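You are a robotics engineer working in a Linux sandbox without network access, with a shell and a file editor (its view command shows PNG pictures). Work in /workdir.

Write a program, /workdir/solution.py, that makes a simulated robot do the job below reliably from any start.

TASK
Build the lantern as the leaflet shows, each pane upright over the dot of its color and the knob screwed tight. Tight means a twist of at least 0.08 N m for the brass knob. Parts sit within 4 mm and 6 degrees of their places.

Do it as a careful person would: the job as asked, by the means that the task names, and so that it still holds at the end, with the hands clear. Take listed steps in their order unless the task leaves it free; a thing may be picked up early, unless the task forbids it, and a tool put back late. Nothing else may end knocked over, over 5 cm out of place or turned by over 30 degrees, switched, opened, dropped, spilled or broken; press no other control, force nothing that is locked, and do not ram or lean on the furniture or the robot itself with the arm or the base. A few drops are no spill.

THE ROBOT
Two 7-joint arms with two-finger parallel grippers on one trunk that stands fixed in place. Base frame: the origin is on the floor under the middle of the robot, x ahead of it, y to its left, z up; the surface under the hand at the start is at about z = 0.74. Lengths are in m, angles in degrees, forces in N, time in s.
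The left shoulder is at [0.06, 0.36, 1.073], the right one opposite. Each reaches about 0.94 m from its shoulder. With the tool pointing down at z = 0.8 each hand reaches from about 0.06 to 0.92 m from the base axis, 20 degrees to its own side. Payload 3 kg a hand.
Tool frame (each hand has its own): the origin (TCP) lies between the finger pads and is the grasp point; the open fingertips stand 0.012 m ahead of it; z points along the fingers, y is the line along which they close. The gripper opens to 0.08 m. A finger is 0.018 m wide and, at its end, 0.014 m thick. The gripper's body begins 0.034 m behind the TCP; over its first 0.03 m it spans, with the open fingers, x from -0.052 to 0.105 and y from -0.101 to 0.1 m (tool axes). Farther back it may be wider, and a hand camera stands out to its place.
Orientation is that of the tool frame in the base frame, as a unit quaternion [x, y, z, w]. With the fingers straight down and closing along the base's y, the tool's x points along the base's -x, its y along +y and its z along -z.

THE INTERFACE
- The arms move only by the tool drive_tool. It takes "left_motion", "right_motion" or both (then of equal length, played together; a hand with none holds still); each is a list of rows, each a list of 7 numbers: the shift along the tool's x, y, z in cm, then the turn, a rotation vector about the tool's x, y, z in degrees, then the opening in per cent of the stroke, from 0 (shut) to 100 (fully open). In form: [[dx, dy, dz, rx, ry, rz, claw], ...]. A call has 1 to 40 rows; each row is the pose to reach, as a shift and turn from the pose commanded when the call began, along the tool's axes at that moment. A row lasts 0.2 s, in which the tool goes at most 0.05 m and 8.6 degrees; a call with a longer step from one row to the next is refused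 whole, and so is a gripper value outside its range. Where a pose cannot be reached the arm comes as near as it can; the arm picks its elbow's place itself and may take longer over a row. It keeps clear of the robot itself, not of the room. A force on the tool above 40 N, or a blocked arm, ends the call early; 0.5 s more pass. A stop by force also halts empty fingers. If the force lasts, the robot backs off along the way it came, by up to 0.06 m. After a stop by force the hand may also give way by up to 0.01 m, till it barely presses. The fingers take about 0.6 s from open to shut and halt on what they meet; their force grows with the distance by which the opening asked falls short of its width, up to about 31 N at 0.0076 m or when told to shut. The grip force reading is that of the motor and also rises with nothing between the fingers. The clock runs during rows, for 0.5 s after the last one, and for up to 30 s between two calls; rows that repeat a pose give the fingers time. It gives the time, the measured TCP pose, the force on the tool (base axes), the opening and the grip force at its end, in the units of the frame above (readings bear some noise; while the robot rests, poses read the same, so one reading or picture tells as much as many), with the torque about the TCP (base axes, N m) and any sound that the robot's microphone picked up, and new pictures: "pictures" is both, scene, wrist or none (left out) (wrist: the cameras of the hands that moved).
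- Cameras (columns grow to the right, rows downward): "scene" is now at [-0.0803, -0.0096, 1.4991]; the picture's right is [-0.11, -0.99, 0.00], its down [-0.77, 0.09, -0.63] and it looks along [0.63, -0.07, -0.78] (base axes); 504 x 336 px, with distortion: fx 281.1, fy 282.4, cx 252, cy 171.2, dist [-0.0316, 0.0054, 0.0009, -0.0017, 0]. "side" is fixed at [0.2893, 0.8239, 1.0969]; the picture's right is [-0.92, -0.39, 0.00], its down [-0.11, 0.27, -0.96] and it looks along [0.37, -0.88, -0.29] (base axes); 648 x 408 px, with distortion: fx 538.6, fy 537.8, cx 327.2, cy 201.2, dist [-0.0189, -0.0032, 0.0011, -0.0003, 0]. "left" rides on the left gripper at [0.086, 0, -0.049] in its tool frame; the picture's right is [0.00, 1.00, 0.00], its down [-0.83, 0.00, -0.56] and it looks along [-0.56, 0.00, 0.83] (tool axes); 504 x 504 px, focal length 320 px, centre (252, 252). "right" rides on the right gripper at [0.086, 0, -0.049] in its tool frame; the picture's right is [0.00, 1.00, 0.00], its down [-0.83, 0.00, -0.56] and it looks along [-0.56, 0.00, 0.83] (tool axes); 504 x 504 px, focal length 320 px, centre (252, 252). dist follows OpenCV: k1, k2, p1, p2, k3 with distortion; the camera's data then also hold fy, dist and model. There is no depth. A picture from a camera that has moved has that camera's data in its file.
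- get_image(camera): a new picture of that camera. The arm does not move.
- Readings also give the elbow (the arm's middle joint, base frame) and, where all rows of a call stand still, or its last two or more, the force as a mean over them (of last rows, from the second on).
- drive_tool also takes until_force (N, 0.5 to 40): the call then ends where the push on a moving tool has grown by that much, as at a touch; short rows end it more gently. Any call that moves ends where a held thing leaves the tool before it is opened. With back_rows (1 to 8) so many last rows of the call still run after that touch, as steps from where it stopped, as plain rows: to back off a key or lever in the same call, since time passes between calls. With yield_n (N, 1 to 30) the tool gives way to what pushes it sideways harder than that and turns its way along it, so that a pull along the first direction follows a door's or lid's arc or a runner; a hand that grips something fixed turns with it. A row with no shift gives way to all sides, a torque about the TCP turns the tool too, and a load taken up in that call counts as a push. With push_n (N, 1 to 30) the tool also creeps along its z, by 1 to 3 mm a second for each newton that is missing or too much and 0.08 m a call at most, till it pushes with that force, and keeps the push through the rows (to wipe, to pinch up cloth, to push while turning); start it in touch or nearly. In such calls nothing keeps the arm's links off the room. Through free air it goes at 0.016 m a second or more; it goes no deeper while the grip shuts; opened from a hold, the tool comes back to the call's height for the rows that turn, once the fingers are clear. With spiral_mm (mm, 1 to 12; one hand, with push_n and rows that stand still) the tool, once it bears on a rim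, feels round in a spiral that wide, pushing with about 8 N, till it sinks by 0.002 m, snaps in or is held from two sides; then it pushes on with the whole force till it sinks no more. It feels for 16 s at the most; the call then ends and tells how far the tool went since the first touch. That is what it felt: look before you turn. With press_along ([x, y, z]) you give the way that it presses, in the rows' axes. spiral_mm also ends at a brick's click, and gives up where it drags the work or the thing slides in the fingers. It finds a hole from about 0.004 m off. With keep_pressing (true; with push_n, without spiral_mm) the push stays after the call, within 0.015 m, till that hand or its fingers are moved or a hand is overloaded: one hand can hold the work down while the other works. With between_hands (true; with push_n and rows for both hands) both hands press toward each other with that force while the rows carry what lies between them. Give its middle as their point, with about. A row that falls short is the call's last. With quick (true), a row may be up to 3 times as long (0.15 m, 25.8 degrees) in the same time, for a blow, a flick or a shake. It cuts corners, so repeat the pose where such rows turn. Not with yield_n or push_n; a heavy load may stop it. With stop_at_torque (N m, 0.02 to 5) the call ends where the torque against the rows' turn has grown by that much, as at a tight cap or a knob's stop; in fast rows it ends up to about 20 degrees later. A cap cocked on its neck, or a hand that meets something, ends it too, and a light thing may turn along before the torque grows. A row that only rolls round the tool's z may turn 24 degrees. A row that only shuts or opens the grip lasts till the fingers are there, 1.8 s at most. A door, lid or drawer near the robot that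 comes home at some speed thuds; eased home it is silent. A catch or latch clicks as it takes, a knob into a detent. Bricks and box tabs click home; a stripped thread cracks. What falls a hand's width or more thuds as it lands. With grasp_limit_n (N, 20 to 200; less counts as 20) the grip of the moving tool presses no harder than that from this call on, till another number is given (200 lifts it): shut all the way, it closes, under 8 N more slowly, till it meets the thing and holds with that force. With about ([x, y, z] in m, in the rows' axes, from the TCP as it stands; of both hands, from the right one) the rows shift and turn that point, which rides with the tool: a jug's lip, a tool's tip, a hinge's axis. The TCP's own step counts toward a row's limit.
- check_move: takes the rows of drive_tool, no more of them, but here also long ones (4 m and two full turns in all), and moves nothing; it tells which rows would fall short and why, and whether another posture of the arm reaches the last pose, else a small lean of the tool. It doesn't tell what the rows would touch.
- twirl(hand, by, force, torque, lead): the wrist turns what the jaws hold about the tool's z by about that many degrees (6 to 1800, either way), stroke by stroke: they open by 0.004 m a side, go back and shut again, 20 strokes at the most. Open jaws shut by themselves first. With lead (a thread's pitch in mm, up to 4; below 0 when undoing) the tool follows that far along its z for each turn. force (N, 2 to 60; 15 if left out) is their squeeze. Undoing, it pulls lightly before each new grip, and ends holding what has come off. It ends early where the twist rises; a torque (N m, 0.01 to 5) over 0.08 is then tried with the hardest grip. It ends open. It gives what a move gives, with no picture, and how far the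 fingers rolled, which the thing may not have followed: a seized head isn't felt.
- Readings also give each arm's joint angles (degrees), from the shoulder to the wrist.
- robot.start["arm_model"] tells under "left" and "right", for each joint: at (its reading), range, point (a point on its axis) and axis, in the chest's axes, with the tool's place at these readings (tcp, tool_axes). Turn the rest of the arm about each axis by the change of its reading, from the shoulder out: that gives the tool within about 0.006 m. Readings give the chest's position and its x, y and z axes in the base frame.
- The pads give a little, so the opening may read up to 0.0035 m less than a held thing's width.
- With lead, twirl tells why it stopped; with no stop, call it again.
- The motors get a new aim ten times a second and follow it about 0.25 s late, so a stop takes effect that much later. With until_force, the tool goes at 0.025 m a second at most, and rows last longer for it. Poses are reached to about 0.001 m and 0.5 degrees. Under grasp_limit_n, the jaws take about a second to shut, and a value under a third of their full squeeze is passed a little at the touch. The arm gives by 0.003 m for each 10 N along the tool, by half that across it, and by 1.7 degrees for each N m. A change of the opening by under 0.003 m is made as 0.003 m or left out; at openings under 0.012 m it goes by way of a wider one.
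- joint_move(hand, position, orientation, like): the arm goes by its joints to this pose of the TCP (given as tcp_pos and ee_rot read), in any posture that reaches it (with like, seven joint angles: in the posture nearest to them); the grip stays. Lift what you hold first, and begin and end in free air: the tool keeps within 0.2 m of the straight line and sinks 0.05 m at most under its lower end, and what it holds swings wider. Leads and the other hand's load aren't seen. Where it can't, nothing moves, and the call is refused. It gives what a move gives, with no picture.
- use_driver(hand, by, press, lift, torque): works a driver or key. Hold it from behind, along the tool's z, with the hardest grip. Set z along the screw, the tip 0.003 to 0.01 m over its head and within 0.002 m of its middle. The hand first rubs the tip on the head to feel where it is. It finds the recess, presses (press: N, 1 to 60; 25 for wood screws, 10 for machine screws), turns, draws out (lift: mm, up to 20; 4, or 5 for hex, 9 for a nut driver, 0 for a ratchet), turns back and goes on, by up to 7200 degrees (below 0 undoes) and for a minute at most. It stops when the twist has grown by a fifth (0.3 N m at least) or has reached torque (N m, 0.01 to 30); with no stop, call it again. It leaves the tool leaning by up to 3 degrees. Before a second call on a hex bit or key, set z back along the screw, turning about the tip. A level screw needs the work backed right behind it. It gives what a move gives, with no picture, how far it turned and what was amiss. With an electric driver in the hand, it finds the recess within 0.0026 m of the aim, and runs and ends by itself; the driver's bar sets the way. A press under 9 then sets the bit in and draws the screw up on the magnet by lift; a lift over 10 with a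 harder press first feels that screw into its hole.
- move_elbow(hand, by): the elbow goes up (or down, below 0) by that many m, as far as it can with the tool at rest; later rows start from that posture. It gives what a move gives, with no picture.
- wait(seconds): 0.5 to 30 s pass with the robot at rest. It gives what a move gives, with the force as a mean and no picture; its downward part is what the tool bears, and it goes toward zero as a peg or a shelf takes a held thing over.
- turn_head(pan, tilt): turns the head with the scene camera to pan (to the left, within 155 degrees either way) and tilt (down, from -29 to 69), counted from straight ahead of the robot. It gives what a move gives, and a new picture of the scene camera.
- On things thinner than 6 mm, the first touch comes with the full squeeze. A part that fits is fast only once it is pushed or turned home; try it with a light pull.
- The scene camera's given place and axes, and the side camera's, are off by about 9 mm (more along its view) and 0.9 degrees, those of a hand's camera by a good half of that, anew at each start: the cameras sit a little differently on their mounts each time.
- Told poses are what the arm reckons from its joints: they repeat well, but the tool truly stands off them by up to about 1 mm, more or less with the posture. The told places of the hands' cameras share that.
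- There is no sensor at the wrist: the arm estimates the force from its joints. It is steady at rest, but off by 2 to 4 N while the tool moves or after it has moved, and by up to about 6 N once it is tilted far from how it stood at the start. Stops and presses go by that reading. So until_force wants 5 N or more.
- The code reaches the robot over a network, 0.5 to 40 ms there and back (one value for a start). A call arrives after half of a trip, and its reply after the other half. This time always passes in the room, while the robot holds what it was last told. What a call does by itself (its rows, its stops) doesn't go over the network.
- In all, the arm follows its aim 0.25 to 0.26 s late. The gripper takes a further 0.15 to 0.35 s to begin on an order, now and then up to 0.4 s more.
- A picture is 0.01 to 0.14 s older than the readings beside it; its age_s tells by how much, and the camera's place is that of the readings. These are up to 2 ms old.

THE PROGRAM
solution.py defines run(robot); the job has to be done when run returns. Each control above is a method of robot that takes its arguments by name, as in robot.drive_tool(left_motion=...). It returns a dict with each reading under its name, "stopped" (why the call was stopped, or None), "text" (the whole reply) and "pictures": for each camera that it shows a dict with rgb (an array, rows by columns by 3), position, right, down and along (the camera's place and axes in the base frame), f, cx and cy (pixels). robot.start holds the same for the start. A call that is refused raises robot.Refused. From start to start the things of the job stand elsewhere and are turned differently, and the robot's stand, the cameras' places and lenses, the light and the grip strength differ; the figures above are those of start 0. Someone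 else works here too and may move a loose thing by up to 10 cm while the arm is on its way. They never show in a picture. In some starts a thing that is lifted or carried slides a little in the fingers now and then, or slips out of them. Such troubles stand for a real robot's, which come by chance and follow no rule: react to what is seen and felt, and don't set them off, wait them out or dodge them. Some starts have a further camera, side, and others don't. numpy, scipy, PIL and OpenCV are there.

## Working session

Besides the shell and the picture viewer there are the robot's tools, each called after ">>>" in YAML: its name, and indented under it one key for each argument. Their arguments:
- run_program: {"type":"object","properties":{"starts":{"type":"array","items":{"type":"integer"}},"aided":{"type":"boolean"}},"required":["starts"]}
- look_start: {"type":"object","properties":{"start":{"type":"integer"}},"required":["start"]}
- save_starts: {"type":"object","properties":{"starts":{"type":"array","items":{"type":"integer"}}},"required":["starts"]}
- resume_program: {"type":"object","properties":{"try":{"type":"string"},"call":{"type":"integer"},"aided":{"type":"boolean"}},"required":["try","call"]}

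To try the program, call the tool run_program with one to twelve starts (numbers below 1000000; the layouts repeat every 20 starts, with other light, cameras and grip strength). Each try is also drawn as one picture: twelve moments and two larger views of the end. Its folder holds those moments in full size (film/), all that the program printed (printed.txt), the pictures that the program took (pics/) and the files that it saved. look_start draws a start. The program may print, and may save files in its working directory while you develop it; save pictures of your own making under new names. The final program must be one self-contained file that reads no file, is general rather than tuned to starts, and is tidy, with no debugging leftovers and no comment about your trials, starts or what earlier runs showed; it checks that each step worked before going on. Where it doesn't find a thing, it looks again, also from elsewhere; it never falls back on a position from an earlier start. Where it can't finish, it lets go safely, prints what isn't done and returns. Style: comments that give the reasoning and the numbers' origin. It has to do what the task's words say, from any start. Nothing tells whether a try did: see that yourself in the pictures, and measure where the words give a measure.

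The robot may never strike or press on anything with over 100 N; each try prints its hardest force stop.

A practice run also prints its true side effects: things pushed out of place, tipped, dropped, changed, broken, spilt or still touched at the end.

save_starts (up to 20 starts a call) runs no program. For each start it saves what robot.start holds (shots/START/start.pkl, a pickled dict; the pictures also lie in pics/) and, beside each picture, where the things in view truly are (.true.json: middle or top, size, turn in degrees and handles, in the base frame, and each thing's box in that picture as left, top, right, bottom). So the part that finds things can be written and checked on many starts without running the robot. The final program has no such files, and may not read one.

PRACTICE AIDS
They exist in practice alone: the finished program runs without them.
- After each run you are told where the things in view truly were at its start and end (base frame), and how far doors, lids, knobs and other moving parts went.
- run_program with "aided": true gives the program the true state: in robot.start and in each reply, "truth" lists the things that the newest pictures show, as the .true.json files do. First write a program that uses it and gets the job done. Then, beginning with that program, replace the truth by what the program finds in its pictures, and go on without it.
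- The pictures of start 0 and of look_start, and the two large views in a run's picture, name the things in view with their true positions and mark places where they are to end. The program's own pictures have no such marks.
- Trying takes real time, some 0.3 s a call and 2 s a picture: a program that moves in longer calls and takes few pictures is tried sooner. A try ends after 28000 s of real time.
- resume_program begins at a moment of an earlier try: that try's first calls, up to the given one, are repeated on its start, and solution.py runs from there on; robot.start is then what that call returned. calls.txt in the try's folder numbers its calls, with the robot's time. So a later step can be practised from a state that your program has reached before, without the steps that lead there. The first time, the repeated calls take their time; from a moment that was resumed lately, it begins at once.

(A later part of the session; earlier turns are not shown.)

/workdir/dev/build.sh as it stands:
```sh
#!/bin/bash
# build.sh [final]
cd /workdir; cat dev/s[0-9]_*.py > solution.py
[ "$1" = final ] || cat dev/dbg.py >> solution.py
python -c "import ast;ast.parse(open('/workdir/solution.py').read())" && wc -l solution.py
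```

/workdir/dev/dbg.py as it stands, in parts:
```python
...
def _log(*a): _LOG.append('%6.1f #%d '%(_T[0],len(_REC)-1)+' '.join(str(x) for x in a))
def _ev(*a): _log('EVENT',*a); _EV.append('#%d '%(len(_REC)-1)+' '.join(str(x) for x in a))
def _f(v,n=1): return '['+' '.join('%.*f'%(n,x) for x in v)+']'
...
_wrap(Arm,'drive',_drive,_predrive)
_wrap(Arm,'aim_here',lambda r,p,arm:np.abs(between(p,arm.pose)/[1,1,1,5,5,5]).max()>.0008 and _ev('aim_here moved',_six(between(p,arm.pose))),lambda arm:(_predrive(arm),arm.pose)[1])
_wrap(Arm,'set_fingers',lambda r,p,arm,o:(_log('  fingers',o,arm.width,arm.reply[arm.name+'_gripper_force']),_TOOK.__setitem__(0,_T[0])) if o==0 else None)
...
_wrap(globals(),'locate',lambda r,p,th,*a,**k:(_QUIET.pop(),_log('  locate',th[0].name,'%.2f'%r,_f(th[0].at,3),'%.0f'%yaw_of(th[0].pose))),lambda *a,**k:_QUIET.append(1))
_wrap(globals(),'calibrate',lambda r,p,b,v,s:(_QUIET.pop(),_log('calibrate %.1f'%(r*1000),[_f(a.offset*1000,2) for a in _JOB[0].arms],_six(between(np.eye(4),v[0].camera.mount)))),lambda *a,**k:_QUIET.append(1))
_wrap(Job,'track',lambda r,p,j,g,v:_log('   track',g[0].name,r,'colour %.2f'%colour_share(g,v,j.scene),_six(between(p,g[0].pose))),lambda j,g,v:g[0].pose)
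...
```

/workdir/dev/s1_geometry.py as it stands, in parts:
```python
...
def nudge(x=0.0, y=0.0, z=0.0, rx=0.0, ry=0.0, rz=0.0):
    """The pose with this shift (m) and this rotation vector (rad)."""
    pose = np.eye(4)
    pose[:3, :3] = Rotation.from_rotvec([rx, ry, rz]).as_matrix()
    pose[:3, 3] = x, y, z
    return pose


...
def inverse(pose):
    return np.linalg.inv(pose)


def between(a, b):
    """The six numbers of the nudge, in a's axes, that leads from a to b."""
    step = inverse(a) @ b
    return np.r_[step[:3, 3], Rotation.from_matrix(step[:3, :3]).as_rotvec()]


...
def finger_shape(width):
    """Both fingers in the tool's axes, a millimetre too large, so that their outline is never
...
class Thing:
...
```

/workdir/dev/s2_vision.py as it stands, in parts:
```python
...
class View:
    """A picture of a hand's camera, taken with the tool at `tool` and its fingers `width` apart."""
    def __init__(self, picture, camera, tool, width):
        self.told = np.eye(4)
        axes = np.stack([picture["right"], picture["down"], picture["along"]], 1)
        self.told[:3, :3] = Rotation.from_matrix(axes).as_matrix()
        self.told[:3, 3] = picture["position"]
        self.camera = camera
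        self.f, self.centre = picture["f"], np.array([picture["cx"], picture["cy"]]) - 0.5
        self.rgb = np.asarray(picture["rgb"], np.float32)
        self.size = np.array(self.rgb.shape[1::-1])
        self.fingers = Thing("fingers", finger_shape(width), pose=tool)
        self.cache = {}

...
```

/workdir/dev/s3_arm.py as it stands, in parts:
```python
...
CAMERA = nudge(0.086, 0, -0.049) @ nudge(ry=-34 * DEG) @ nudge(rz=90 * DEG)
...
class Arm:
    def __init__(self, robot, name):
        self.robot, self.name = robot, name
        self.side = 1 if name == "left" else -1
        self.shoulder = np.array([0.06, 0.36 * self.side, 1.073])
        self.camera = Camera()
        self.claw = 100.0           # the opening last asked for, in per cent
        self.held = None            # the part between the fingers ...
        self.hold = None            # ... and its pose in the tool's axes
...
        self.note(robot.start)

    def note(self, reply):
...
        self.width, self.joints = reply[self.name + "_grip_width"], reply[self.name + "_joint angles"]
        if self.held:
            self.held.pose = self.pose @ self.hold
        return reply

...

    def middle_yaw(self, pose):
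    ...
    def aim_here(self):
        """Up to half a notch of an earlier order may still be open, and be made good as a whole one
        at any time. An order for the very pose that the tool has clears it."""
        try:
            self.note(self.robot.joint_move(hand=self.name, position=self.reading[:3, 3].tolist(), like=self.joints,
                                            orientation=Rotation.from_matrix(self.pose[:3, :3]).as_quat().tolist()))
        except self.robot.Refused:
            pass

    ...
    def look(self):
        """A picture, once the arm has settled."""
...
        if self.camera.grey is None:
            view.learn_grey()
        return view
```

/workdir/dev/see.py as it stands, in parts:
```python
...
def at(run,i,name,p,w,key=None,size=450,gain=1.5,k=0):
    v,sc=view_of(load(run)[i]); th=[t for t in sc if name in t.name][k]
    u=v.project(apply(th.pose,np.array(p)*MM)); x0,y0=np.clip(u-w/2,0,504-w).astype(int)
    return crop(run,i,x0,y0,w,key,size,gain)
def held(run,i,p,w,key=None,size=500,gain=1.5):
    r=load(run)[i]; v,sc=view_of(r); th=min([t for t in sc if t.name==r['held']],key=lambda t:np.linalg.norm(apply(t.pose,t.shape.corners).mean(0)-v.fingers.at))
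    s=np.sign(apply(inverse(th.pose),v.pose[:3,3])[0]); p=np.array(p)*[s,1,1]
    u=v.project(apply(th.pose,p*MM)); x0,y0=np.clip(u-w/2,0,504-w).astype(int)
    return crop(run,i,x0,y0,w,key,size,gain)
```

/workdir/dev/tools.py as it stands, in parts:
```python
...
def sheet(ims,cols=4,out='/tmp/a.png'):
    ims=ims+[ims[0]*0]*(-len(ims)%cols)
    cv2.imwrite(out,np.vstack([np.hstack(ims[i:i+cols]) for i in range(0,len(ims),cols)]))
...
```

```bash
cd /workdir; python - <<'E'
import re
p='dev/s2_vision.py'; s=open(p).read()
s=s.replace('''        self.to_tool = None         # the tool's pose in the told camera's axes
''','')
s=s.replace('''        # The tool's reading is noisier than the camera's told pose, so go by the latter from now on.
        if camera.to_tool is None:
            camera.to_tool = inverse(self.told) @ tool
        self.fingers = Thing("fingers", finger_shape(width), pose=self.told @ camera.to_tool)
''','''        self.fingers = Thing("fingers", finger_shape(width), pose=tool)
''')
open(p,'w').write(s)
p='dev/s3_arm.py'; s=open(p).read()
s=s.replace('''        self.note(robot.start)

    def note(self, reply):
        pose = nudge(*reply[self.name + "_tcp_pos"])
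        pose[:3, :3] = Rotation.from_quat(reply[self.name + "_ee_rot"]).as_matrix()
        self.now_at(pose)
        self.width, self.joints = reply[self.name + "_grip_width"], reply[self.name + "_joint angles"]
        return reply

    def now_at(self, pose):
        self.pose = pose
        if self.held:
            self.held.pose = pose @ self.hold
''','''        self.offset = np.zeros(3)   # what is to be added to the tool's reading
        self.pairs = []             # the tool's reading and the camera's told place, at each look
        self.note(robot.start)

    def note(self, reply):
        self.reading = nudge(*reply[self.name + "_tcp_pos"])
        self.reading[:3, :3] = Rotation.from_quat(reply[self.name + "_ee_rot"]).as_matrix()
        self.pose = nudge(*self.offset) @ self.reading
        self.width, self.joints = reply[self.name + "_grip_width"], reply[self.name + "_joint angles"]
        if self.held:
            self.held.pose = self.pose @ self.hold
        return reply

    def learn_offset(self, picture):
        """The tool's reading is shifted against the told places of its camera, by which all things
        are found. As the hand turns, that shift stays (1 mm or so) while the camera's place on the
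        hand (3 mm or so off the task's figure) turns along: least squares tell them apart."""
        self.pairs.append((self.reading, picture["position"]))
        rows = [np.c_[np.eye(3), tool[:3, :3]] for tool, _ in self.pairs] + [np.diag(0.15 / np.repeat([1.0, 3.0], 3))]
        misses = [place - (tool @ CAMERA)[:3, 3] for tool, place in self.pairs] + [np.zeros(6)]
        self.offset = np.linalg.lstsq(np.vstack(rows), np.concatenate(misses), rcond=None)[0][:3]
''')
s=s.replace('''position=self.pose[:3, 3].tolist(), like''','''position=self.reading[:3, 3].tolist(), like''')
s=s.replace('''        self.note(self.robot.wait(seconds=0.5))
        view = View(self.robot.get_image(camera=self.name)["pictures"][self.name], self.camera, self.pose, self.width)
        self.now_at(view.fingers.pose)
''','''        settled = self.note(self.robot.wait(seconds=0.5))
        picture = self.robot.get_image(camera=self.name)["pictures"][self.name]
        self.learn_offset(picture)
        self.note(settled)
        view = View(picture, self.camera, self.pose, self.width)
''')
open(p,'w').write(s)
p='dev/dbg.py'; s=open(p).read()
s=s.replace(">.01 and _ev('aim_here moved'",">.0035 and _ev('aim_here moved'").replace("np.abs(between(p,arm.pose)).max()>.0035","np.abs(between(p,arm.pose)/[1,1,1,5,5,5]).max()>.0008")
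s=s.replace("_log('calibrate %.1f'%(r*1000),","_log('calibrate %.1f'%(r*1000),[_f(a.offset*1000,2) for a in _JOB[0].arms],")
open(p,'w').write(s)
E
dev/build.sh
```

```text
1227 solution.py
```

>>> run_program:
  starts: [1,2,3,4,5,6,7,8]

```text
start 1: the program ran to its end; ended at 824 s after 508 calls; force stops 0; side effects: none; picture: runs/026_start1/film.png
truly, at the start (base frame, m): lantern base middle [0.633, 0.012, 0.752], turned -179.0 degrees; brass cup middle [0.467, 0.077, 0.75], turned 97.0 degrees; battery tea light middle [0.456, -0.269, 0.763], turned -160.0 degrees; grooved post middle [0.686, 0.297, 0.807], turned -81.0 degrees; grooved post middle [0.694, 0.248, 0.807], turned -171.0 degrees; grooved post middle [0.702, 0.198, 0.807], turned -81.0 degrees; grooved post middle [0.709, 0.149, 0.807], turned -171.0 degrees; red heart pane middle [0.572, -0.154, 0.794], turned -106.0 degrees; yellow star pane middle [0.495, -0.132, 0.794], turned -106.0 degrees; green fir pane middle [0.611, -0.165, 0.794], turned -106.0 degrees; blue flower pane middle [0.534, -0.143, 0.794], turned -106.0 degrees; top frame middle [0.544, 0.387, 0.749], turned -64.0 degrees; copper roof middle [0.563, -0.415, 0.771], turned 148.0 degrees; brass knob middle [0.74, -0.222, 0.755], turned 60.0 degrees; post block middle [0.698, 0.223, 0.75], turned -81.0 degrees; pane block middle [0.553, -0.148, 0.749], turned -106.0 degrees
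truly, at the end (base frame, m): lantern base middle [0.633, 0.013, 0.752], turned -179.0 degrees; brass cup middle [0.633, 0.013, 0.768], turned 83.0 degrees; battery tea light middle [0.633, 0.013, 0.785], turned -144.0 degrees; grooved post middle [0.588, -0.034, 0.809], turned 1.0 degrees; grooved post middle [0.678, 0.06, 0.809], turned -179.0 degrees; grooved post middle [0.586, 0.058, 0.809], turned -89.0 degrees; grooved post middle [0.68, -0.033, 0.81], turned 91.0 degrees; red heart pane middle [0.631, 0.059, 0.813], turned 1.0 degrees; yellow star pane middle [0.586, 0.012, 0.813], turned -89.0 degrees; green fir pane middle [0.633, -0.033, 0.813], turned -179.0 degrees; blue flower pane middle [0.679, 0.013, 0.813], turned -89.0 degrees; top frame middle [0.633, 0.013, 0.872], turned -89.0 degrees; copper roof middle [0.633, 0.013, 0.904], turned -179.0 degrees; brass knob middle [0.633, 0.013, 0.941], turned 76.0 degrees
#84 moved roof 81; #98 screwed 2161.0

start 2: the program ran to its end; ended at 855 s after 519 calls; force stops 0; side effects: none; picture: runs/026_start2/film.png
truly, at the start (base frame, m): lantern base middle [0.457, -0.008, 0.752], turned 41.0 degrees; brass cup middle [0.292, 0.056, 0.75], turned -4.0 degrees; battery tea light middle [0.3, -0.025, 0.763], turned -176.0 degrees; grooved post middle [0.518, 0.341, 0.807], turned -91.0 degrees; grooved post middle [0.517, 0.291, 0.807], turned 179.0 degrees; grooved post middle [0.516, 0.241, 0.807], turned -91.0 degrees; grooved post middle [0.515, 0.191, 0.807], turned 179.0 degrees; red heart pane middle [0.508, -0.314, 0.794], turned -119.0 degrees; yellow star pane middle [0.438, -0.275, 0.794], turned -119.0 degrees; green fir pane middle [0.543, -0.333, 0.794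], turned -119.0 degrees; blue flower pane middle [0.473, -0.295, 0.794], turned -119.0 degrees; top frame middle [0.354, 0.339, 0.749], turned -136.0 degrees; copper roof middle [0.415, -0.541, 0.771], turned 47.0 degrees; brass knob middle [0.303, -0.168, 0.755], turned -156.0 degrees; pane block middle [0.491, -0.304, 0.749], turned -119.0 degrees; post block middle [0.517, 0.266, 0.75], turned -91.0 degrees
truly, at the end (base frame, m): lantern base middle [0.458, -0.008, 0.752], turned 41.0 degrees; brass cup middle [0.458, -0.008, 0.768], turned 7.0 degrees; battery tea light middle [0.458, -0.008, 0.785], turned 155.0 degrees; grooved post middle [0.462, 0.057, 0.809], turned -139.0 degrees; grooved post middle [0.523, -0.013, 0.809], turned 131.0 degrees; grooved post middle [0.393, -0.004, 0.809], turned -49.0 degrees; grooved post middle [0.453, -0.073, 0.809], turned 41.0 degrees; red heart pane middle [0.488, -0.043, 0.813], turned -139.0 degrees; yellow star pane middle [0.493, 0.021, 0.813], turned -50.0 degrees; green fir pane middle [0.428, 0.026, 0.813], turned 41.0 degrees; blue flower pane middle [0.423, -0.039, 0.813], turned 131.0 degrees; top frame middle [0.458, -0.008, 0.872], turned -139.0 degrees; copper roof middle [0.457, -0.008, 0.904], turned 131.0 degrees; brass knob middle [0.457, -0.008, 0.941], turned -143.0 degrees; pane block middle [0.491, -0.304, 0.749], turned -119.0 degrees; post block middle [0.517, 0.266, 0.75], turned -91.0 degrees
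#81 slide top frame 0.47 [0.1 0.6] 0.1; #99 screwed 2151.0

start 3: the program ran to its end; ended at 816 s after 504 calls; force stops 0; side effects: none; picture: runs/026_start3/film.png
truly, at the start (base frame, m): lantern base middle [0.563, 0.065, 0.752], turned -27.0 degrees; brass cup middle [0.432, 0.263, 0.75], turned -53.0 degrees; battery tea light middle [0.419, 0.114, 0.763], turned -11.0 degrees; grooved post middle [0.623, 0.426, 0.807], turned -63.0 degrees; grooved post middle [0.646, 0.381, 0.807], turned -153.0 degrees; grooved post middle [0.669, 0.337, 0.807], turned -63.0 degrees; grooved post middle [0.692, 0.292, 0.807], turned -153.0 degrees; red heart pane middle [0.647, -0.117, 0.794], turned -101.0 degrees; yellow star pane middle [0.569, -0.103, 0.794], turned -101.0 degrees; green fir pane middle [0.687, -0.125, 0.794], turned -101.0 degrees; blue flower pane middle [0.608, -0.11, 0.794], turned -101.0 degrees; top frame middle [0.469, 0.448, 0.749], turned -15.0 degrees; copper roof middle [0.651, -0.338, 0.771], turned 60.0 degrees; brass knob middle [0.478, -0.377, 0.755], turned -165.0 degrees; pane block middle [0.628, -0.114, 0.749], turned -101.0 degrees; post block middle [0.658, 0.359, 0.75], turned -63.0 degrees
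truly, at the end (base frame, m): lantern base middle [0.564, 0.065, 0.752], turned -27.0 degrees; brass cup middle [0.564, 0.065, 0.768], turned -65.0 degrees; battery tea light middle [0.564, 0.064, 0.785], turned -8.0 degrees; grooved post middle [0.502, 0.045, 0.809], turned -27.0 degrees; grooved post middle [0.583, 0.003, 0.809], turned 62.0 degrees; grooved post middle [0.544, 0.127, 0.809], turned -118.0 degrees; grooved post middle [0.625, 0.085, 0.809], turned 152.0 degrees; red heart pane middle [0.543, 0.024, 0.813], turned -28.0 degrees; yellow star pane middle [0.604, 0.044, 0.813], turned -118.0 degrees; green fir pane middle [0.585, 0.106, 0.813], turned -28.0 degrees; blue flower pane middle [0.523, 0.087, 0.813], turned -118.0 degrees; top frame middle [0.563, 0.065, 0.872], turned -117.0 degrees; copper roof middle [0.563, 0.065, 0.904], turned 62.0 degrees; brass knob middle [0.563, 0.065, 0.941], turned -140.0 degrees; post block middle [0.658, 0.359, 0.75], turned -63.0 degrees
#99 screwed 2127.0

start 4: the program ran to its end; ended at 858 s after 512 calls; force stops 1, the hardest at 97 N; side effects: none; picture: runs/026_start4/film.png
truly, at the start (base frame, m): lantern base middle [0.51, -0.012, 0.752], turned 136.0 degrees; brass cup middle [0.296, -0.043, 0.75], turned -25.0 degrees; battery tea light middle [0.3, 0.026, 0.763], turned 100.0 degrees; grooved post middle [0.561, 0.326, 0.807], turned -88.0 degrees; grooved post middle [0.563, 0.276, 0.807], turned -178.0 degrees; grooved post middle [0.565, 0.226, 0.807], turned -88.0 degrees; grooved post middle [0.567, 0.176, 0.807], turned -178.0 degrees; red heart pane middle [0.597, -0.25, 0.794], turned -91.0 degrees; yellow star pane middle [0.517, -0.248, 0.794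], turned -91.0 degrees; green fir pane middle [0.637, -0.251, 0.794], turned -91.0 degrees; blue flower pane middle [0.557, -0.249, 0.794], turned -91.0 degrees; top frame middle [0.405, 0.36, 0.749], turned -105.0 degrees; copper roof middle [0.384, -0.272, 0.771], turned 44.0 degrees; brass knob middle [0.358, 0.078, 0.755], turned 179.0 degrees; pane block middle [0.577, -0.25, 0.749], turned -91.0 degrees; post block middle [0.564, 0.251, 0.75], turned -88.0 degrees
truly, at the end (base frame, m): lantern base middle [0.511, -0.013, 0.752], turned 136.0 degrees; brass cup middle [0.511, -0.013, 0.768], turned -55.0 degrees; battery tea light middle [0.511, -0.013, 0.785], turned 116.0 degrees; grooved post middle [0.51, 0.052, 0.809], turned -135.0 degrees; grooved post middle [0.576, -0.012, 0.809], turned 135.0 degrees; grooved post middle [0.446, -0.014, 0.809], turned -45.0 degrees; grooved post middle [0.512, -0.078, 0.809], turned 45.0 degrees; red heart pane middle [0.543, 0.02, 0.813], turned -45.0 degrees; yellow star pane middle [0.478, 0.02, 0.813], turned -135.0 degrees; green fir pane middle [0.478, -0.045, 0.813], turned 135.0 degrees; blue flower pane middle [0.544, -0.045, 0.813], turned -135.0 degrees; top frame middle [0.511, -0.013, 0.872], turned -134.0 degrees; copper roof middle [0.511, -0.013, 0.904], turned 45.0 degrees; brass knob middle [0.511, -0.013, 0.941], turned 134.0 degrees; post block middle [0.564, 0.251, 0.75], turned -88.0 degrees; pane block middle [0.576, -0.25, 0.749], turned -91.0 degrees
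#87 STOP stopped in row 1 (right hand): the force on the tool passed its limit at 97 N (the readings are from after the stop); th; #98 screwed 2170.0

start 5: the program ran to its end; ended at 888 s after 529 calls; force stops 0; side effects: none; picture: runs/026_start5/film.png
truly, at the start (base frame, m): lantern base middle [0.655, -0.131, 0.752], turned -72.0 degrees; brass cup middle [0.641, 0.059, 0.75], turned 152.0 degrees; battery tea light middle [0.46, -0.028, 0.763], turned 149.0 degrees; grooved post middle [0.709, 0.335, 0.807], turned -93.0 degrees; grooved post middle [0.707, 0.285, 0.807], turned 177.0 degrees; grooved post middle [0.704, 0.236, 0.807], turned -93.0 degrees; grooved post middle [0.701, 0.186, 0.807], turned 177.0 degrees; red heart pane middle [0.678, -0.319, 0.794], turned -63.0 degrees; yellow star pane middle [0.607, -0.355, 0.794], turned -63.0 degrees; green fir pane middle [0.714, -0.301, 0.794], turned -63.0 degrees; blue flower pane middle [0.643, -0.337, 0.794], turned -63.0 degrees; top frame middle [0.44, 0.286, 0.749], turned -102.0 degrees; copper roof middle [0.457, -0.289, 0.771], turned -57.0 degrees; brass knob middle [0.478, -0.454, 0.755], turned 173.0 degrees; post block middle [0.705, 0.261, 0.75], turned -93.0 degrees; pane block middle [0.66, -0.328, 0.749], turned -63.0 degrees
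truly, at the end (base frame, m): lantern base middle [0.655, -0.132, 0.752], turned -72.0 degrees; brass cup middle [0.655, -0.132, 0.768], turned 170.0 degrees; battery tea light middle [0.655, -0.132, 0.785], turned 122.0 degrees; grooved post middle [0.626, -0.19, 0.809], turned 18.0 degrees; grooved post middle [0.685, -0.074, 0.809], turned -162.0 degrees; grooved post middle [0.597, -0.103, 0.809], turned -72.0 degrees; grooved post middle [0.713, -0.161, 0.809], turned 108.0 degrees; red heart pane middle [0.611, -0.146, 0.813], turned -73.0 degrees; yellow star pane middle [0.669, -0.176, 0.813], turned 18.0 degrees; green fir pane middle [0.699, -0.117, 0.813], turned -72.0 degrees; blue flower pane middle [0.641, -0.088, 0.813], turned -162.0 degrees; top frame middle [0.655, -0.132, 0.872], turned 108.0 degrees; copper roof middle [0.655, -0.132, 0.904], turned 18.0 degrees; brass knob middle [0.655, -0.132, 0.941], turned 36.0 degrees
#16 LOWER cup short 4.7; #104 LOWER knob short 11.2; #104 screwed 2316.0

start 6: the program ran to its end; ended at 717 s after 527 calls; force stops 0; side effects: none; picture: runs/026_start6/film.png
truly, at the start (base frame, m): lantern base middle [0.545, 0.019, 0.752], turned -68.0 degrees; brass cup middle [0.401, 0.098, 0.75], turned -25.0 degrees; battery tea light middle [0.398, -0.05, 0.763], turned 51.0 degrees; grooved post middle [0.614, 0.365, 0.807], turned -92.0 degrees; grooved post middle [0.612, 0.315, 0.807], turned 178.0 degrees; grooved post middle [0.61, 0.265, 0.807], turned -92.0 degrees; grooved post middle [0.608, 0.215, 0.807], turned 178.0 degrees; red heart pane middle [0.624, -0.284, 0.794], turned -101.0 degrees; yellow star pane middle [0.545, -0.268, 0.794], turned -101.0 degrees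; green fir pane middle [0.663, -0.291, 0.794], turned -101.0 degrees; blue flower pane middle [0.585, -0.276, 0.794], turned -101.0 degrees; top frame middle [0.458, 0.244, 0.749], turned 49.0 degrees; copper roof middle [0.407, -0.239, 0.771], turned -97.0 degrees; brass knob middle [0.59, -0.142, 0.755], turned -135.0 degrees; post block middle [0.611, 0.29, 0.75], turned -92.0 degrees; pane block middle [0.604, -0.28, 0.749], turned -101.0 degrees
truly, at the end (base frame, m): lantern base middle [0.544, 0.019, 0.752], turned -68.0 degrees; brass cup middle [0.545, 0.019, 0.768], turned -48.0 degrees; battery tea light middle [0.545, 0.02, 0.785], turned 43.0 degrees; grooved post middle [0.519, -0.041, 0.809], turned 22.0 degrees; grooved post middle [0.605, -0.006, 0.809], turned 112.0 degrees; grooved post middle [0.485, 0.044, 0.809], turned -68.0 degrees; grooved post middle [0.57, 0.079, 0.809], turned -158.0 degrees; red heart pane middle [0.502, 0.002, 0.813], turned -68.0 degrees; yellow star pane middle [0.562, -0.023, 0.813], turned -158.0 degrees; green fir pane middle [0.587, 0.036, 0.813], turned -68.0 degrees; blue flower pane middle [0.528, 0.062, 0.813], turned 22.0 degrees; top frame middle [0.545, 0.019, 0.872], turned 22.0 degrees; copper roof middle [0.544, 0.019, 0.904], turned -68.0 degrees; brass knob middle [0.601, -0.049, 0.756], turned 3.0 degrees; post block middle [0.611, 0.29, 0.75], turned -92.0 degrees; pane block middle [0.604, -0.28, 0.749], turned -101.0 degrees
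#99 moved knob 2; #104 LOWER knob short 9.9; #104 SOUND ['heard: thud']; #104 screwed 120.0

start 7: the program ran to its end; ended at 877 s after 548 calls; force stops 0; side effects: none; picture: runs/026_start7/film.png
truly, at the start (base frame, m): lantern base middle [0.667, -0.109, 0.752], turned -5.0 degrees; brass cup middle [0.462, -0.082, 0.75], turned -144.0 degrees; battery tea light middle [0.434, -0.19, 0.763], turned -9.0 degrees; grooved post middle [0.764, 0.196, 0.807], turned -115.0 degrees; grooved post middle [0.744, 0.151, 0.807], turned 155.0 degrees; grooved post middle [0.723, 0.106, 0.807], turned -115.0 degrees; grooved post middle [0.702, 0.06, 0.807], turned 155.0 degrees; red heart pane middle [0.712, -0.38, 0.794], turned -87.0 degrees; yellow star pane middle [0.632, -0.383, 0.794], turned -87.0 degrees; green fir pane middle [0.752, -0.378, 0.794], turned -87.0 degrees; blue flower pane middle [0.672, -0.382, 0.794], turned -87.0 degrees; top frame middle [0.478, 0.212, 0.749], turned -93.0 degrees; copper roof middle [0.477, -0.534, 0.771], turned -35.0 degrees; brass knob middle [0.428, -0.367, 0.755], turned 11.0 degrees; post block middle [0.733, 0.128, 0.75], turned -115.0 degrees; pane block middle [0.692, -0.381, 0.749], turned -87.0 degrees
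truly, at the end (base frame, m): lantern base middle [0.667, -0.109, 0.752], turned -5.0 degrees; brass cup middle [0.667, -0.109, 0.768], turned 166.0 degrees; battery tea light middle [0.668, -0.109, 0.785], turned -15.0 degrees; grooved post middle [0.625, -0.06, 0.809], turned -95.0 degrees; grooved post middle [0.617, -0.151, 0.809], turned -5.0 degrees; grooved post middle [0.717, -0.067, 0.809], turned 175.0 degrees; grooved post middle [0.709, -0.159, 0.81], turned 85.0 degrees; red heart pane middle [0.663, -0.155, 0.813], turned 175.0 degrees; yellow star pane middle [0.713, -0.114, 0.813], turned -95.0 degrees; green fir pane middle [0.672, -0.064, 0.813], turned -5.0 degrees; blue flower pane middle [0.621, -0.106, 0.813], turned -95.0 degrees; top frame middle [0.667, -0.109, 0.872], turned -95.0 degrees; copper roof middle [0.667, -0.11, 0.904], turned -5.0 degrees; brass knob middle [0.667, -0.11, 0.941], turned 36.0 degrees
#16 LOWER cup short 5.1; #111 screwed 2137.0

start 8: the program ran to its end; ended at 829 s after 509 calls; force stops 0; side effects: none; picture: runs/026_start8/film.png
truly, at the start (base frame, m): lantern base middle [0.541, 0.1, 0.752], turned -30.0 degrees; brass cup middle [0.382, 0.178, 0.75], turned 78.0 degrees; battery tea light middle [0.348, 0.071, 0.763], turned 5.0 degrees; grooved post middle [0.616, 0.407, 0.807], turned -84.0 degrees; grooved post middle [0.621, 0.358, 0.807], turned -174.0 degrees; grooved post middle [0.626, 0.308, 0.807], turned -84.0 degrees; grooved post middle [0.631, 0.258, 0.807], turned -174.0 degrees; red heart pane middle [0.601, -0.225, 0.794], turned -88.0 degrees; yellow star pane middle [0.521, -0.227, 0.794], turned -88.0 degrees; green fir pane middle [0.641, -0.223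, 0.794], turned -88.0 degrees; blue flower pane middle [0.561, -0.226, 0.794], turned -88.0 degrees; top frame middle [0.405, 0.325, 0.749], turned -45.0 degrees; copper roof middle [0.406, -0.334, 0.771], turned 21.0 degrees; brass knob middle [0.653, -0.089, 0.755], turned -96.0 degrees; pane block middle [0.581, -0.225, 0.749], turned -88.0 degrees; post block middle [0.624, 0.333, 0.75], turned -84.0 degrees
truly, at the end (base frame, m): lantern base middle [0.541, 0.099, 0.752], turned -30.0 degrees; brass cup middle [0.542, 0.099, 0.768], turned 78.0 degrees; battery tea light middle [0.542, 0.1, 0.785], turned 20.0 degrees; grooved post middle [0.604, 0.116, 0.809], turned 150.0 degrees; grooved post middle [0.558, 0.037, 0.809], turned 60.0 degrees; grooved post middle [0.479, 0.083, 0.809], turned -30.0 degrees; grooved post middle [0.525, 0.162, 0.809], turned -120.0 degrees; red heart pane middle [0.518, 0.06, 0.813], turned -30.0 degrees; yellow star pane middle [0.581, 0.076, 0.813], turned -120.0 degrees; green fir pane middle [0.564, 0.139, 0.813], turned -30.0 degrees; blue flower pane middle [0.501, 0.123, 0.813], turned -120.0 degrees; top frame middle [0.541, 0.099, 0.872], turned -30.0 degrees; copper roof middle [0.541, 0.1, 0.904], turned 60.0 degrees; brass knob middle [0.541, 0.1, 0.941], turned -65.0 degrees; post block middle [0.624, 0.333, 0.75], turned -84.0 degrees; pane block middle [0.581, -0.225, 0.749], turned -88.0 degrees
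#14 moved cup 92; #99 screwed 2153.0
```

```bash
cd /workdir; grep -E " #(8[3-9]|90) " runs/026_start4/log.txt | cut -c1-220; echo; grep -E " #(9[7-9]|10[0-9]) " runs/026_start6/log.txt | cut -c1-200
```

```text
 575.1 #83     fit top frame 1 0.73 [-0.1 -0.1 -0.0][0.04 -0.04 -0.00]
 575.1 #83     fit top frame 1 0.73 [-0.0 0.0 -0.0][0.01 -0.00 0.00]
 575.1 #83    hold 0.73 [0.1 0.4 -0.0][-0.04 -0.04 0.00] w 0.0308
 575.1 #83     fit base 11 0.80 [-0.2 0.1 0.4][0.00 -0.00 0.04]
 575.1 #83    track base True colour 0.79 [-0.2 0.1 -0.0][-0.06 -0.06 0.04]
 575.1 #83     fit base 11 0.80 [0.0 0.1 0.0][0.06 -0.09 0.05]
 575.1 #83    part off goal [0.3 -0.2 23.4][0.37 0.21 -0.20]
 577.6 #84     fit top frame 1 0.74 [-0.1 -0.0 -0.1][0.41 0.09 0.04]
 577.6 #84     fit top frame 1 0.74 [0.0 0.0 -0.0][0.14 -0.06 0.01]
 577.6 #84    hold 0.74 [0.1 -0.3 -0.2][0.09 0.09 -0.05] w 0.0308
 577.6 #84     fit base 11 0.84 [-0.1 -0.3 -0.0][0.00 0.00 0.06]
 577.6 #84    track base True colour 0.72 [-0.1 -0.3 -0.5][-0.06 0.09 0.06]
 577.6 #84     fit base 11 0.85 [0.0 -0.0 0.0][-0.03 -0.03 -0.00]
 577.6 #84    part off goal [0.4 -0.4 12.4][0.14 -0.11 -0.21]
 581.5 #84   left feel  err [-0.1 0.6 -0.4][-0.00 -0.00 -0.00] F [-1.1, -2.4, -0.1] w 0.0308 top frame z 126.8
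 584.5 #84   left feel stopped in row 12 (left hand): touch err [-0.7 -0.8 -7.9][0.32 -0.13 -0.00] F [-1.1, -0.9, -0.7] w 0.0308 top frame z 123.0
 584.5 #84 LOWER top frame short -0.0
 588.4 #85     fit base 12 0.83 [0.1 -0.1 -0.1][0.00 -0.00 0.02]
 588.4 #85    track base True colour 0.32 [0.1 -0.1 -0.1][0.03 0.03 0.02]
 588.4 #85     fit top frame 1 0.81 [0.1 -0.0 -0.1][0.14 0.07 0.21]
 588.4 #85  PUT top frame
 588.4 #85 TAKE roof right roll -16 pitch -0 [0.385 -0.271 0.740]
 600.2 #86     fit roof 1 0.91 [0.2 -0.5 -0.2][0.00 0.00 0.01]
 600.2 #86    track roof True colour 0.90 [0.2 -0.5 -0.2][0.00 0.00 0.01]
 602.5 #87     fit roof 1 0.85 [-0.0 0.1 -0.3][0.00 0.00 0.01]
 602.5 #87    track roof True colour 0.86 [-0.0 0.1 -0.0][0.00 0.00 0.01]
 605.9 #87   right feel  err [-0.1 0.1 -0.3][-0.00 0.00 -0.00] F [-0.3, 0.7, 1.3] w 0.0461 
 606.8 #87   right MOVE stopped in row 1 (right hand): the force on the tool passed its limit at 97 N (the readings are from after the stop) err [-0.0 -0.1 -0.2][-0.11 -0.04 -0.00] F [-0.9, 0.5, 0.5] w 0.0298 
 606.8 #87 EVENT STOP stopped in row 1 (right hand): the force on the tool passed its limit at 97 N (the readings are from after the stop); th
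 606.8 #87   fingers 0 0.0298 40.9
 606.8 #87  took True [0.7 -0.1 -0.9][-0.09 -0.21 0.06]
 613.8 #88     fit roof 1 0.78 [0.1 -0.3 0.1][-0.05 0.10 -0.16]
 613.8 #88     fit roof 1 0.73 [-0.1 0.1 -0.0][0.05 0.17 0.09]
 613.8 #88    hold 0.78 [0.2 0.5 -0.1][-0.10 0.05 0.16] w 0.0298
 613.8 #88     fit base 12 0.86 [-0.2 0.0 -0.2][-0.00 0.00 -0.02]
 613.8 #88    track base True colour 0.83 [-1.2 1.1 -0.1][0.00 0.00 -0.02]
 613.8 #88     fit base 12 0.87 [-0.0 0.0 -0.2][-0.02 0.09 -0.01]
 613.8 #88     fit top frame 1 0.72 [0.1 0.0 0.0][-0.00 -0.00 -0.01]
 613.8 #88    part off goal [0.9 -1.3 43.3][0.03 -0.13 -0.38]
 616.4 #89     fit roof 1 0.74 [0.1 0.2 0.1][0.06 0.06 -0.13]
 616.4 #89     fit roof 1 0.65 [0.0 0.1 -0.0][0.02 -0.05 0.06]
 616.4 #89    hold 0.74 [-0.1 -0.1 -0.1][0.44 -0.06 0.13] w 0.0298
 616.4 #89     fit base 12 0.89 [0.1 0.3 -0.1][0.00 0.00 0.06]
 616.4 #89    track base True colour 0.75 [0.1 0.3 0.3][0.02 -0.09 0.06]
 616.4 #89     fit base 12 0.89 [0.0 0.0 0.0][0.03 -0.01 -0.01]
 616.4 #89     fit top frame 1 0.80 [-0.0 0.0 -0.0][-0.00 0.00 0.18]
 616.4 #89    part off goal [0.1 -0.0 23.4][-0.12 -0.28 -0.23]
 618.8 #90     fit roof 1 0.66 [0.3 0.0 -0.0][0.02 -0.08 0.06]
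 618.8 #90     fit roof 1 0.65 [0.0 0.0 -0.0][-0.01 -0.01 0.00]
 618.8 #90    hold 0.66 [-0.0 0.0 0.0][0.08 -0.02 -0.06] w 0.0298
 618.8 #90     fit base 12 0.85 [0.0 -0.1 -0.9][0.00 0.00 -0.07]
 618.8 #90    track base True colour 0.72 [0.0 -0.1 -0.8][-0.03 0.01 -0.07]
 618.8 #90     fit base 12 0.83 [-0.1 -0.1 -0.2][-0.06 0.13 0.06]
 618.8 #90     fit top frame 1 0.79 [0.0 0.0 -0.0][0.00 0.00 0.05]
 618.8 #90    part off goal [-0.1 0.0 11.9][-0.01 -0.51 -0.21]
 622.7 #90   right feel  err [-0.4 0.1 -0.3][0.00 0.00 -0.00] F [-1.4, 1.6, 1.0] w 0.0298 roof z 136.2
 625.2 #90   right feel stopped in row 10 (right hand): touch err [-0.1 -0.2 -8.7][-0.11 -0.05 -0.00] F [-1.3, 0.3, 1.4] w 0.0298 roof z 133.9
 625.2 #90 LOWER roof short 0.9

 625.4 #97     fit base 13 0.80 [-0.1 -0.5 0.1][0.00 0.00 0.01]
 625.4 #97    track base True colour 0.89 [-0.1 -0.5 0.6][-0.11 -0.12 0.01]
 625.4 #97     fit roof 1 0.84 [-0.0 -0.1 0.2][-0.35 0.10 -0.02]
 625.4 #97  PUT roof
 625.4 #97 TAKE knob right roll 38 pitch -0 [0.590 -0.143 0.740]
 640.5 #98     fit knob 1 0.26 [-0.2 -0.2 0.0][0.00 0.00 0.00]
 640.5 #98    track knob False colour 0.82 [-1.7 -0.2 0.0][0.00 0.00 0.00]
 649.8 #99   locate knob 0.62 [0.590 -0.142 0.740] 0
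 649.8 #99 EVENT moved knob 2
 649.8 #99  took False 
 649.8 #99 TAKE knob right roll 38 pitch -0 [0.590 -0.142 0.740]
 659.5 #100     fit knob 1 0.33 [-0.4 -0.0 0.0][0.00 0.00 0.00]
 659.5 #100    track knob True colour 0.82 [-1.9 -1.5 0.0][0.00 0.00 0.00]
 661.8 #101     fit knob 1 0.51 [0.8 0.3 -0.0][0.00 0.00 0.00]
 661.8 #101    track knob True colour 0.97 [2.3 0.3 -0.0][0.00 0.00 0.00]
 664.8 #101   right feel  err [-0.2 0.3 -0.2][0.00 -0.00 -0.00] F [1.1, -1.1, 2.1] w 0.0425 
 666.4 #101   fingers 0 0.0257 22.9
 666.4 #101  took True [0.0 -0.7 -0.2][-0.23 -0.11 0.21]
 673.7 #102     fit knob 1 0.59 [-0.1 0.1 0.4][0.12 0.03 0.00]
 673.7 #102     fit knob 1 0.56 [0.0 -0.6 0.2][-0.53 -0.07 -0.00]
 673.7 #102    hold 0.59 [-0.0 -0.2 -0.4][0.00 -0.13 -0.00] w 0.0257
 673.7 #102     fit base 13 0.84 [0.1 -0.4 -0.7][0.00 0.00 -0.22]
 673.7 #102    track base True colour 0.93 [1.5 -1.0 -0.8][-0.00 0.00 -0.22]
 673.7 #102     fit base 13 0.82 [0.1 0.3 -0.0][0.14 -0.07 0.06]
 673.7 #102     fit roof 1 0.90 [-0.0 -0.0 0.0][0.00 -0.00 0.21]
 673.7 #102    part off goal [-1.0 -1.0 45.5][-0.08 -0.11 -0.35]
 676.3 #103     fit knob 1 0.62 [0.1 -0.1 -0.1][0.10 0.03 -0.00]
 676.3 #103     fit knob 1 0.63 [0.2 -0.2 0.0][-0.38 -0.18 0.01]
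 676.3 #103    hold 0.63 [0.2 0.4 0.1][0.50 -0.10 0.00] w 0.0257
 676.3 #103     fit base 13 0.84 [-0.3 -0.2 -0.5][-0.00 -0.00 -0.13]
 676.3 #103    track base True colour 0.90 [-0.3 -0.2 0.2][-0.14 0.07 -0.13]
 676.3 #103     fit base 13 0.84 [0.2 0.3 -0.1][0.11 -0.08 0.10]
 676.3 #103     fit roof 1 0.93 [-0.0 -0.0 0.0][-0.00 0.00 0.08]
 676.3 #103    part off goal [-0.2 -0.6 24.6][-0.17 -0.94 0.12]
 678.9 #104     fit knob 1 0.61 [0.1 -0.1 0.1][-0.60 -0.10 0.01]
 678.9 #104     fit knob 1 0.58 [0.1 -0.4 0.2][-0.74 -0.18 0.01]
 678.9 #104    hold 0.61 [-0.1 -0.6 -0.1][0.44 0.61 -0.00] w 0.0257
 678.9 #104     fit base 13 0.82 [0.1 -0.4 -0.6][0.00 0.00 -0.09]
 678.9 #104    track base True colour 0.88 [0.1 -0.4 -0.0][-0.11 0.08 -0.09]
 678.9 #104     fit base 13 0.83 [0.1 0.3 0.0][0.12 -0.06 0.08]
 678.9 #104     fit roof 1 0.89 [-0.0 -0.0 -0.0][0.00 -0.00 0.06]
 678.9 #104    part off goal [0.2 0.6 12.9][-0.26 -0.32 0.08]
 682.6 #104   right feel  err [-0.7 0.4 -5.1][0.20 -0.15 -0.00] F [0.1, -1.6, 9.9] w 0.0257 knob z 195.9
 682.6 #104 EVENT LOWER knob short 9.9
 703.9 #104 EVENT SOUND ['heard: thud']
 703.9 #104  twirl 120.0 2 the grip shut on nothing [544.8 17.6 954.4]
 705.9 #104  twirl 0.0 0 the jaws are shut, and hold nothing [544.8 17.6 954.4]
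 705.9 #104 EVENT screwed 120.0
 710.0 #105     fit base 14 0.57 [-0.2 0.1 -0.3][0.00 -0.00 -0.11]
 710.0 #105    track base True colour 0.78 [-0.2 0.1 0.3][-0.12 0.06 -0.11]
 710.0 #105     fit knob 1 0.17 [-0.0 0.1 -0.1][-0.03 0.01 0.00]
 710.0 #105  PUT knob
```

```bash
cd /workdir; cat > /tmp/t.py <<'E'
__name__='x'; exec(open('/workdir/dev/see.py').read())
ims=[]
for run,i in (('026_start6',101),('026_start6',104),('026_start5',104),('026_start1',98)):
    ims.append(at(run,i,'knob',[0,0,12],130 if i!=101 else 100,None,size=370,gain=1.2))
for run,i in (('026_start6',101),('026_start6',104),('026_start5',104),('026_start1',98)):
    ims.append(at(run,i,'knob',[0,0,12],130 if i!=101 else 100,'scene',size=370,gain=1.2))
sheet(ims,4)
E
python /tmp/t.py; for s in 1 2 3 4 5 7 8; do echo start $s; grep -E "twirl|knob z|hold|part off" runs/026_start$s/log.txt | tail -9 | grep -vE "twirl [0-9]{1,2}\.0" | cut -c1-170 | tail -6; done
```

```text
start 1
 644.6 #98   right feel  err [0.1 0.1 -0.6][0.16 -0.02 0.00] F [-0.4, -1.1, 1.0] w 0.0255 knob z 190.9
 645.3 #98   right feel  err [-0.1 -0.1 -2.0][0.07 -0.09 0.00] F [-0.4, -1.6, 3.5] w 0.0255 knob z 190.9
 647.7 #98   right feel stopped in row 9 (right hand): touch err [-0.1 -0.2 -12.6][0.21 -0.27 0.00] F [0.2, -1.0, -0.1] w 0.0255 knob z 190.6
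 709.4 #98  twirl 1050.0 7 None [632.9 13.7 950.3]
 768.8 #98  twirl 900.0 6 None [632.3 13.8 950.0]
 801.8 #98  twirl 209.0 4 the twist at the wrist rose to the torque asked for [631.8 13.4 949.9]
start 2
 663.2 #99    part off goal [0.2 0.2 12.3][0.17 0.45 -0.14]
 666.9 #99   left feel  err [-0.4 0.2 -1.5][-0.49 0.02 -0.00] F [1.6, 2.7, 2.7] w 0.0248 knob z 191.8
 667.6 #99   left feel  err [-0.2 0.3 -2.7][-0.00 0.00 -0.00] F [0.9, 2.3, 7.8] w 0.0248 knob z 191.5
 734.7 #99  twirl 1040.0 7 None [459.5 -8.3 954.5]
 798.8 #99  twirl 900.0 6 None [457.9 -7.9 953.4]
 834.0 #99  twirl 209.0 4 the twist at the wrist rose to the torque asked for [457.0 -8.0 954.0]
start 3
 632.5 #99   right feel  err [-0.0 -0.2 -1.2][0.16 -0.02 0.00] F [0.9, -1.2, 3.2] w 0.0249 knob z 191.6
 633.3 #99   right feel  err [-0.6 -0.1 -2.2][0.32 -0.03 0.00] F [-0.1, -0.5, 6.8] w 0.0249 knob z 190.8
 635.8 #99   right feel stopped in row 10 (right hand): touch err [0.3 -0.3 -12.9][-0.34 -0.13 -0.09] F [0.7, -0.6, 1.2] w 0.0249 knob z 190.7
 700.1 #99  twirl 1040.0 7 None [565.1 64.6 951.9]
 761.7 #99  twirl 900.0 6 None [565.2 63.9 953.2]
 795.3 #99  twirl 184.0 4 the twist at the wrist rose to the torque asked for [564.7 63.9 954.0]
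start 4
 666.0 #98    part off goal [0.3 0.0 12.8][0.19 0.02 -0.09]
 669.6 #98   left feel  err [0.5 0.2 -1.2][0.12 -0.34 0.00] F [0.6, -1.3, 1.6] w 0.0252 knob z 192.1
 670.3 #98   left feel  err [-0.3 0.6 -3.0][-0.16 0.02 -0.00] F [0.0, -0.7, 7.5] w 0.0252 knob z 192.1
 737.8 #98  twirl 1030.0 7 None [513.3 -12.6 952.2]
 800.4 #98  twirl 930.0 6 None [511.9 -14.2 952.7]
 836.5 #98  twirl 209.0 4 the twist at the wrist rose to the torque asked for [511.8 -14.0 953.2]
start 5
 679.7 #104    hold 0.69 [-0.1 -0.2 -0.1][0.61 -0.17 0.00] w 0.0251
 679.7 #104    part off goal [0.0 -0.3 12.6][-0.27 -0.54 -0.15]
 683.6 #104   right feel stopped in row 9 (right hand): touch err [-0.1 -0.0 -6.6][0.00 -0.00 -0.00] F [-1.4, -0.8, -1.5] w 0.0251 knob z 197.2
 751.7 #104  twirl 1070.0 7 None [657.1 -130.7 959.5]
 819.3 #104  twirl 900.0 6 None [656.1 -129.2 958.9]
 866.2 #104  twirl 344.0 5 the twist at the wrist rose to the torque asked for [656.1 -129.2 958.4]
start 7
 697.1 #111    part off goal [-0.2 0.5 12.2][0.41 0.14 -0.12]
 700.8 #111   right feel  err [0.3 0.2 -1.2][-0.19 -0.13 -0.07] F [-1.7, -3.1, 2.6] w 0.0253 knob z 191.3
 701.6 #111   right feel  err [-0.2 -0.3 -1.9][-0.00 0.00 0.00] F [-2.0, -3.4, 6.6] w 0.0253 knob z 191.2
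 762.8 #111  twirl 1050.0 7 None [668.0 -109.4 951.4]
 823.9 #111  twirl 900.0 6 None [668.9 -110.0 952.8]
 856.6 #111  twirl 185.0 4 the twist at the wrist rose to the torque asked for [668.0 -109.8 953.0]
start 8
 640.0 #99   right feel  err [0.4 -0.1 -0.6][0.15 -0.06 -0.11] F [0.7, -1.7, 1.2] w 0.025 knob z 191.5
 640.6 #99   right feel  err [-0.5 0.4 -1.9][0.30 -0.12 -0.00] F [-0.2, -3.2, 5.6] w 0.025 knob z 190.4
 642.9 #99   right feel stopped in row 8 (right hand): touch err [-0.5 0.3 -12.0][-0.19 0.17 0.00] F [0.2, -2.4, 1.4] w 0.025 knob z 190.4
 707.6 #99  twirl 1000.0 7 None [540.1 101.9 954.1]
 771.4 #99  twirl 900.0 6 None [540.5 99.8 955.2]
 806.9 #99  twirl 251.0 4 the twist at the wrist rose to the torque asked for [540.5 99.7 955.3]
```

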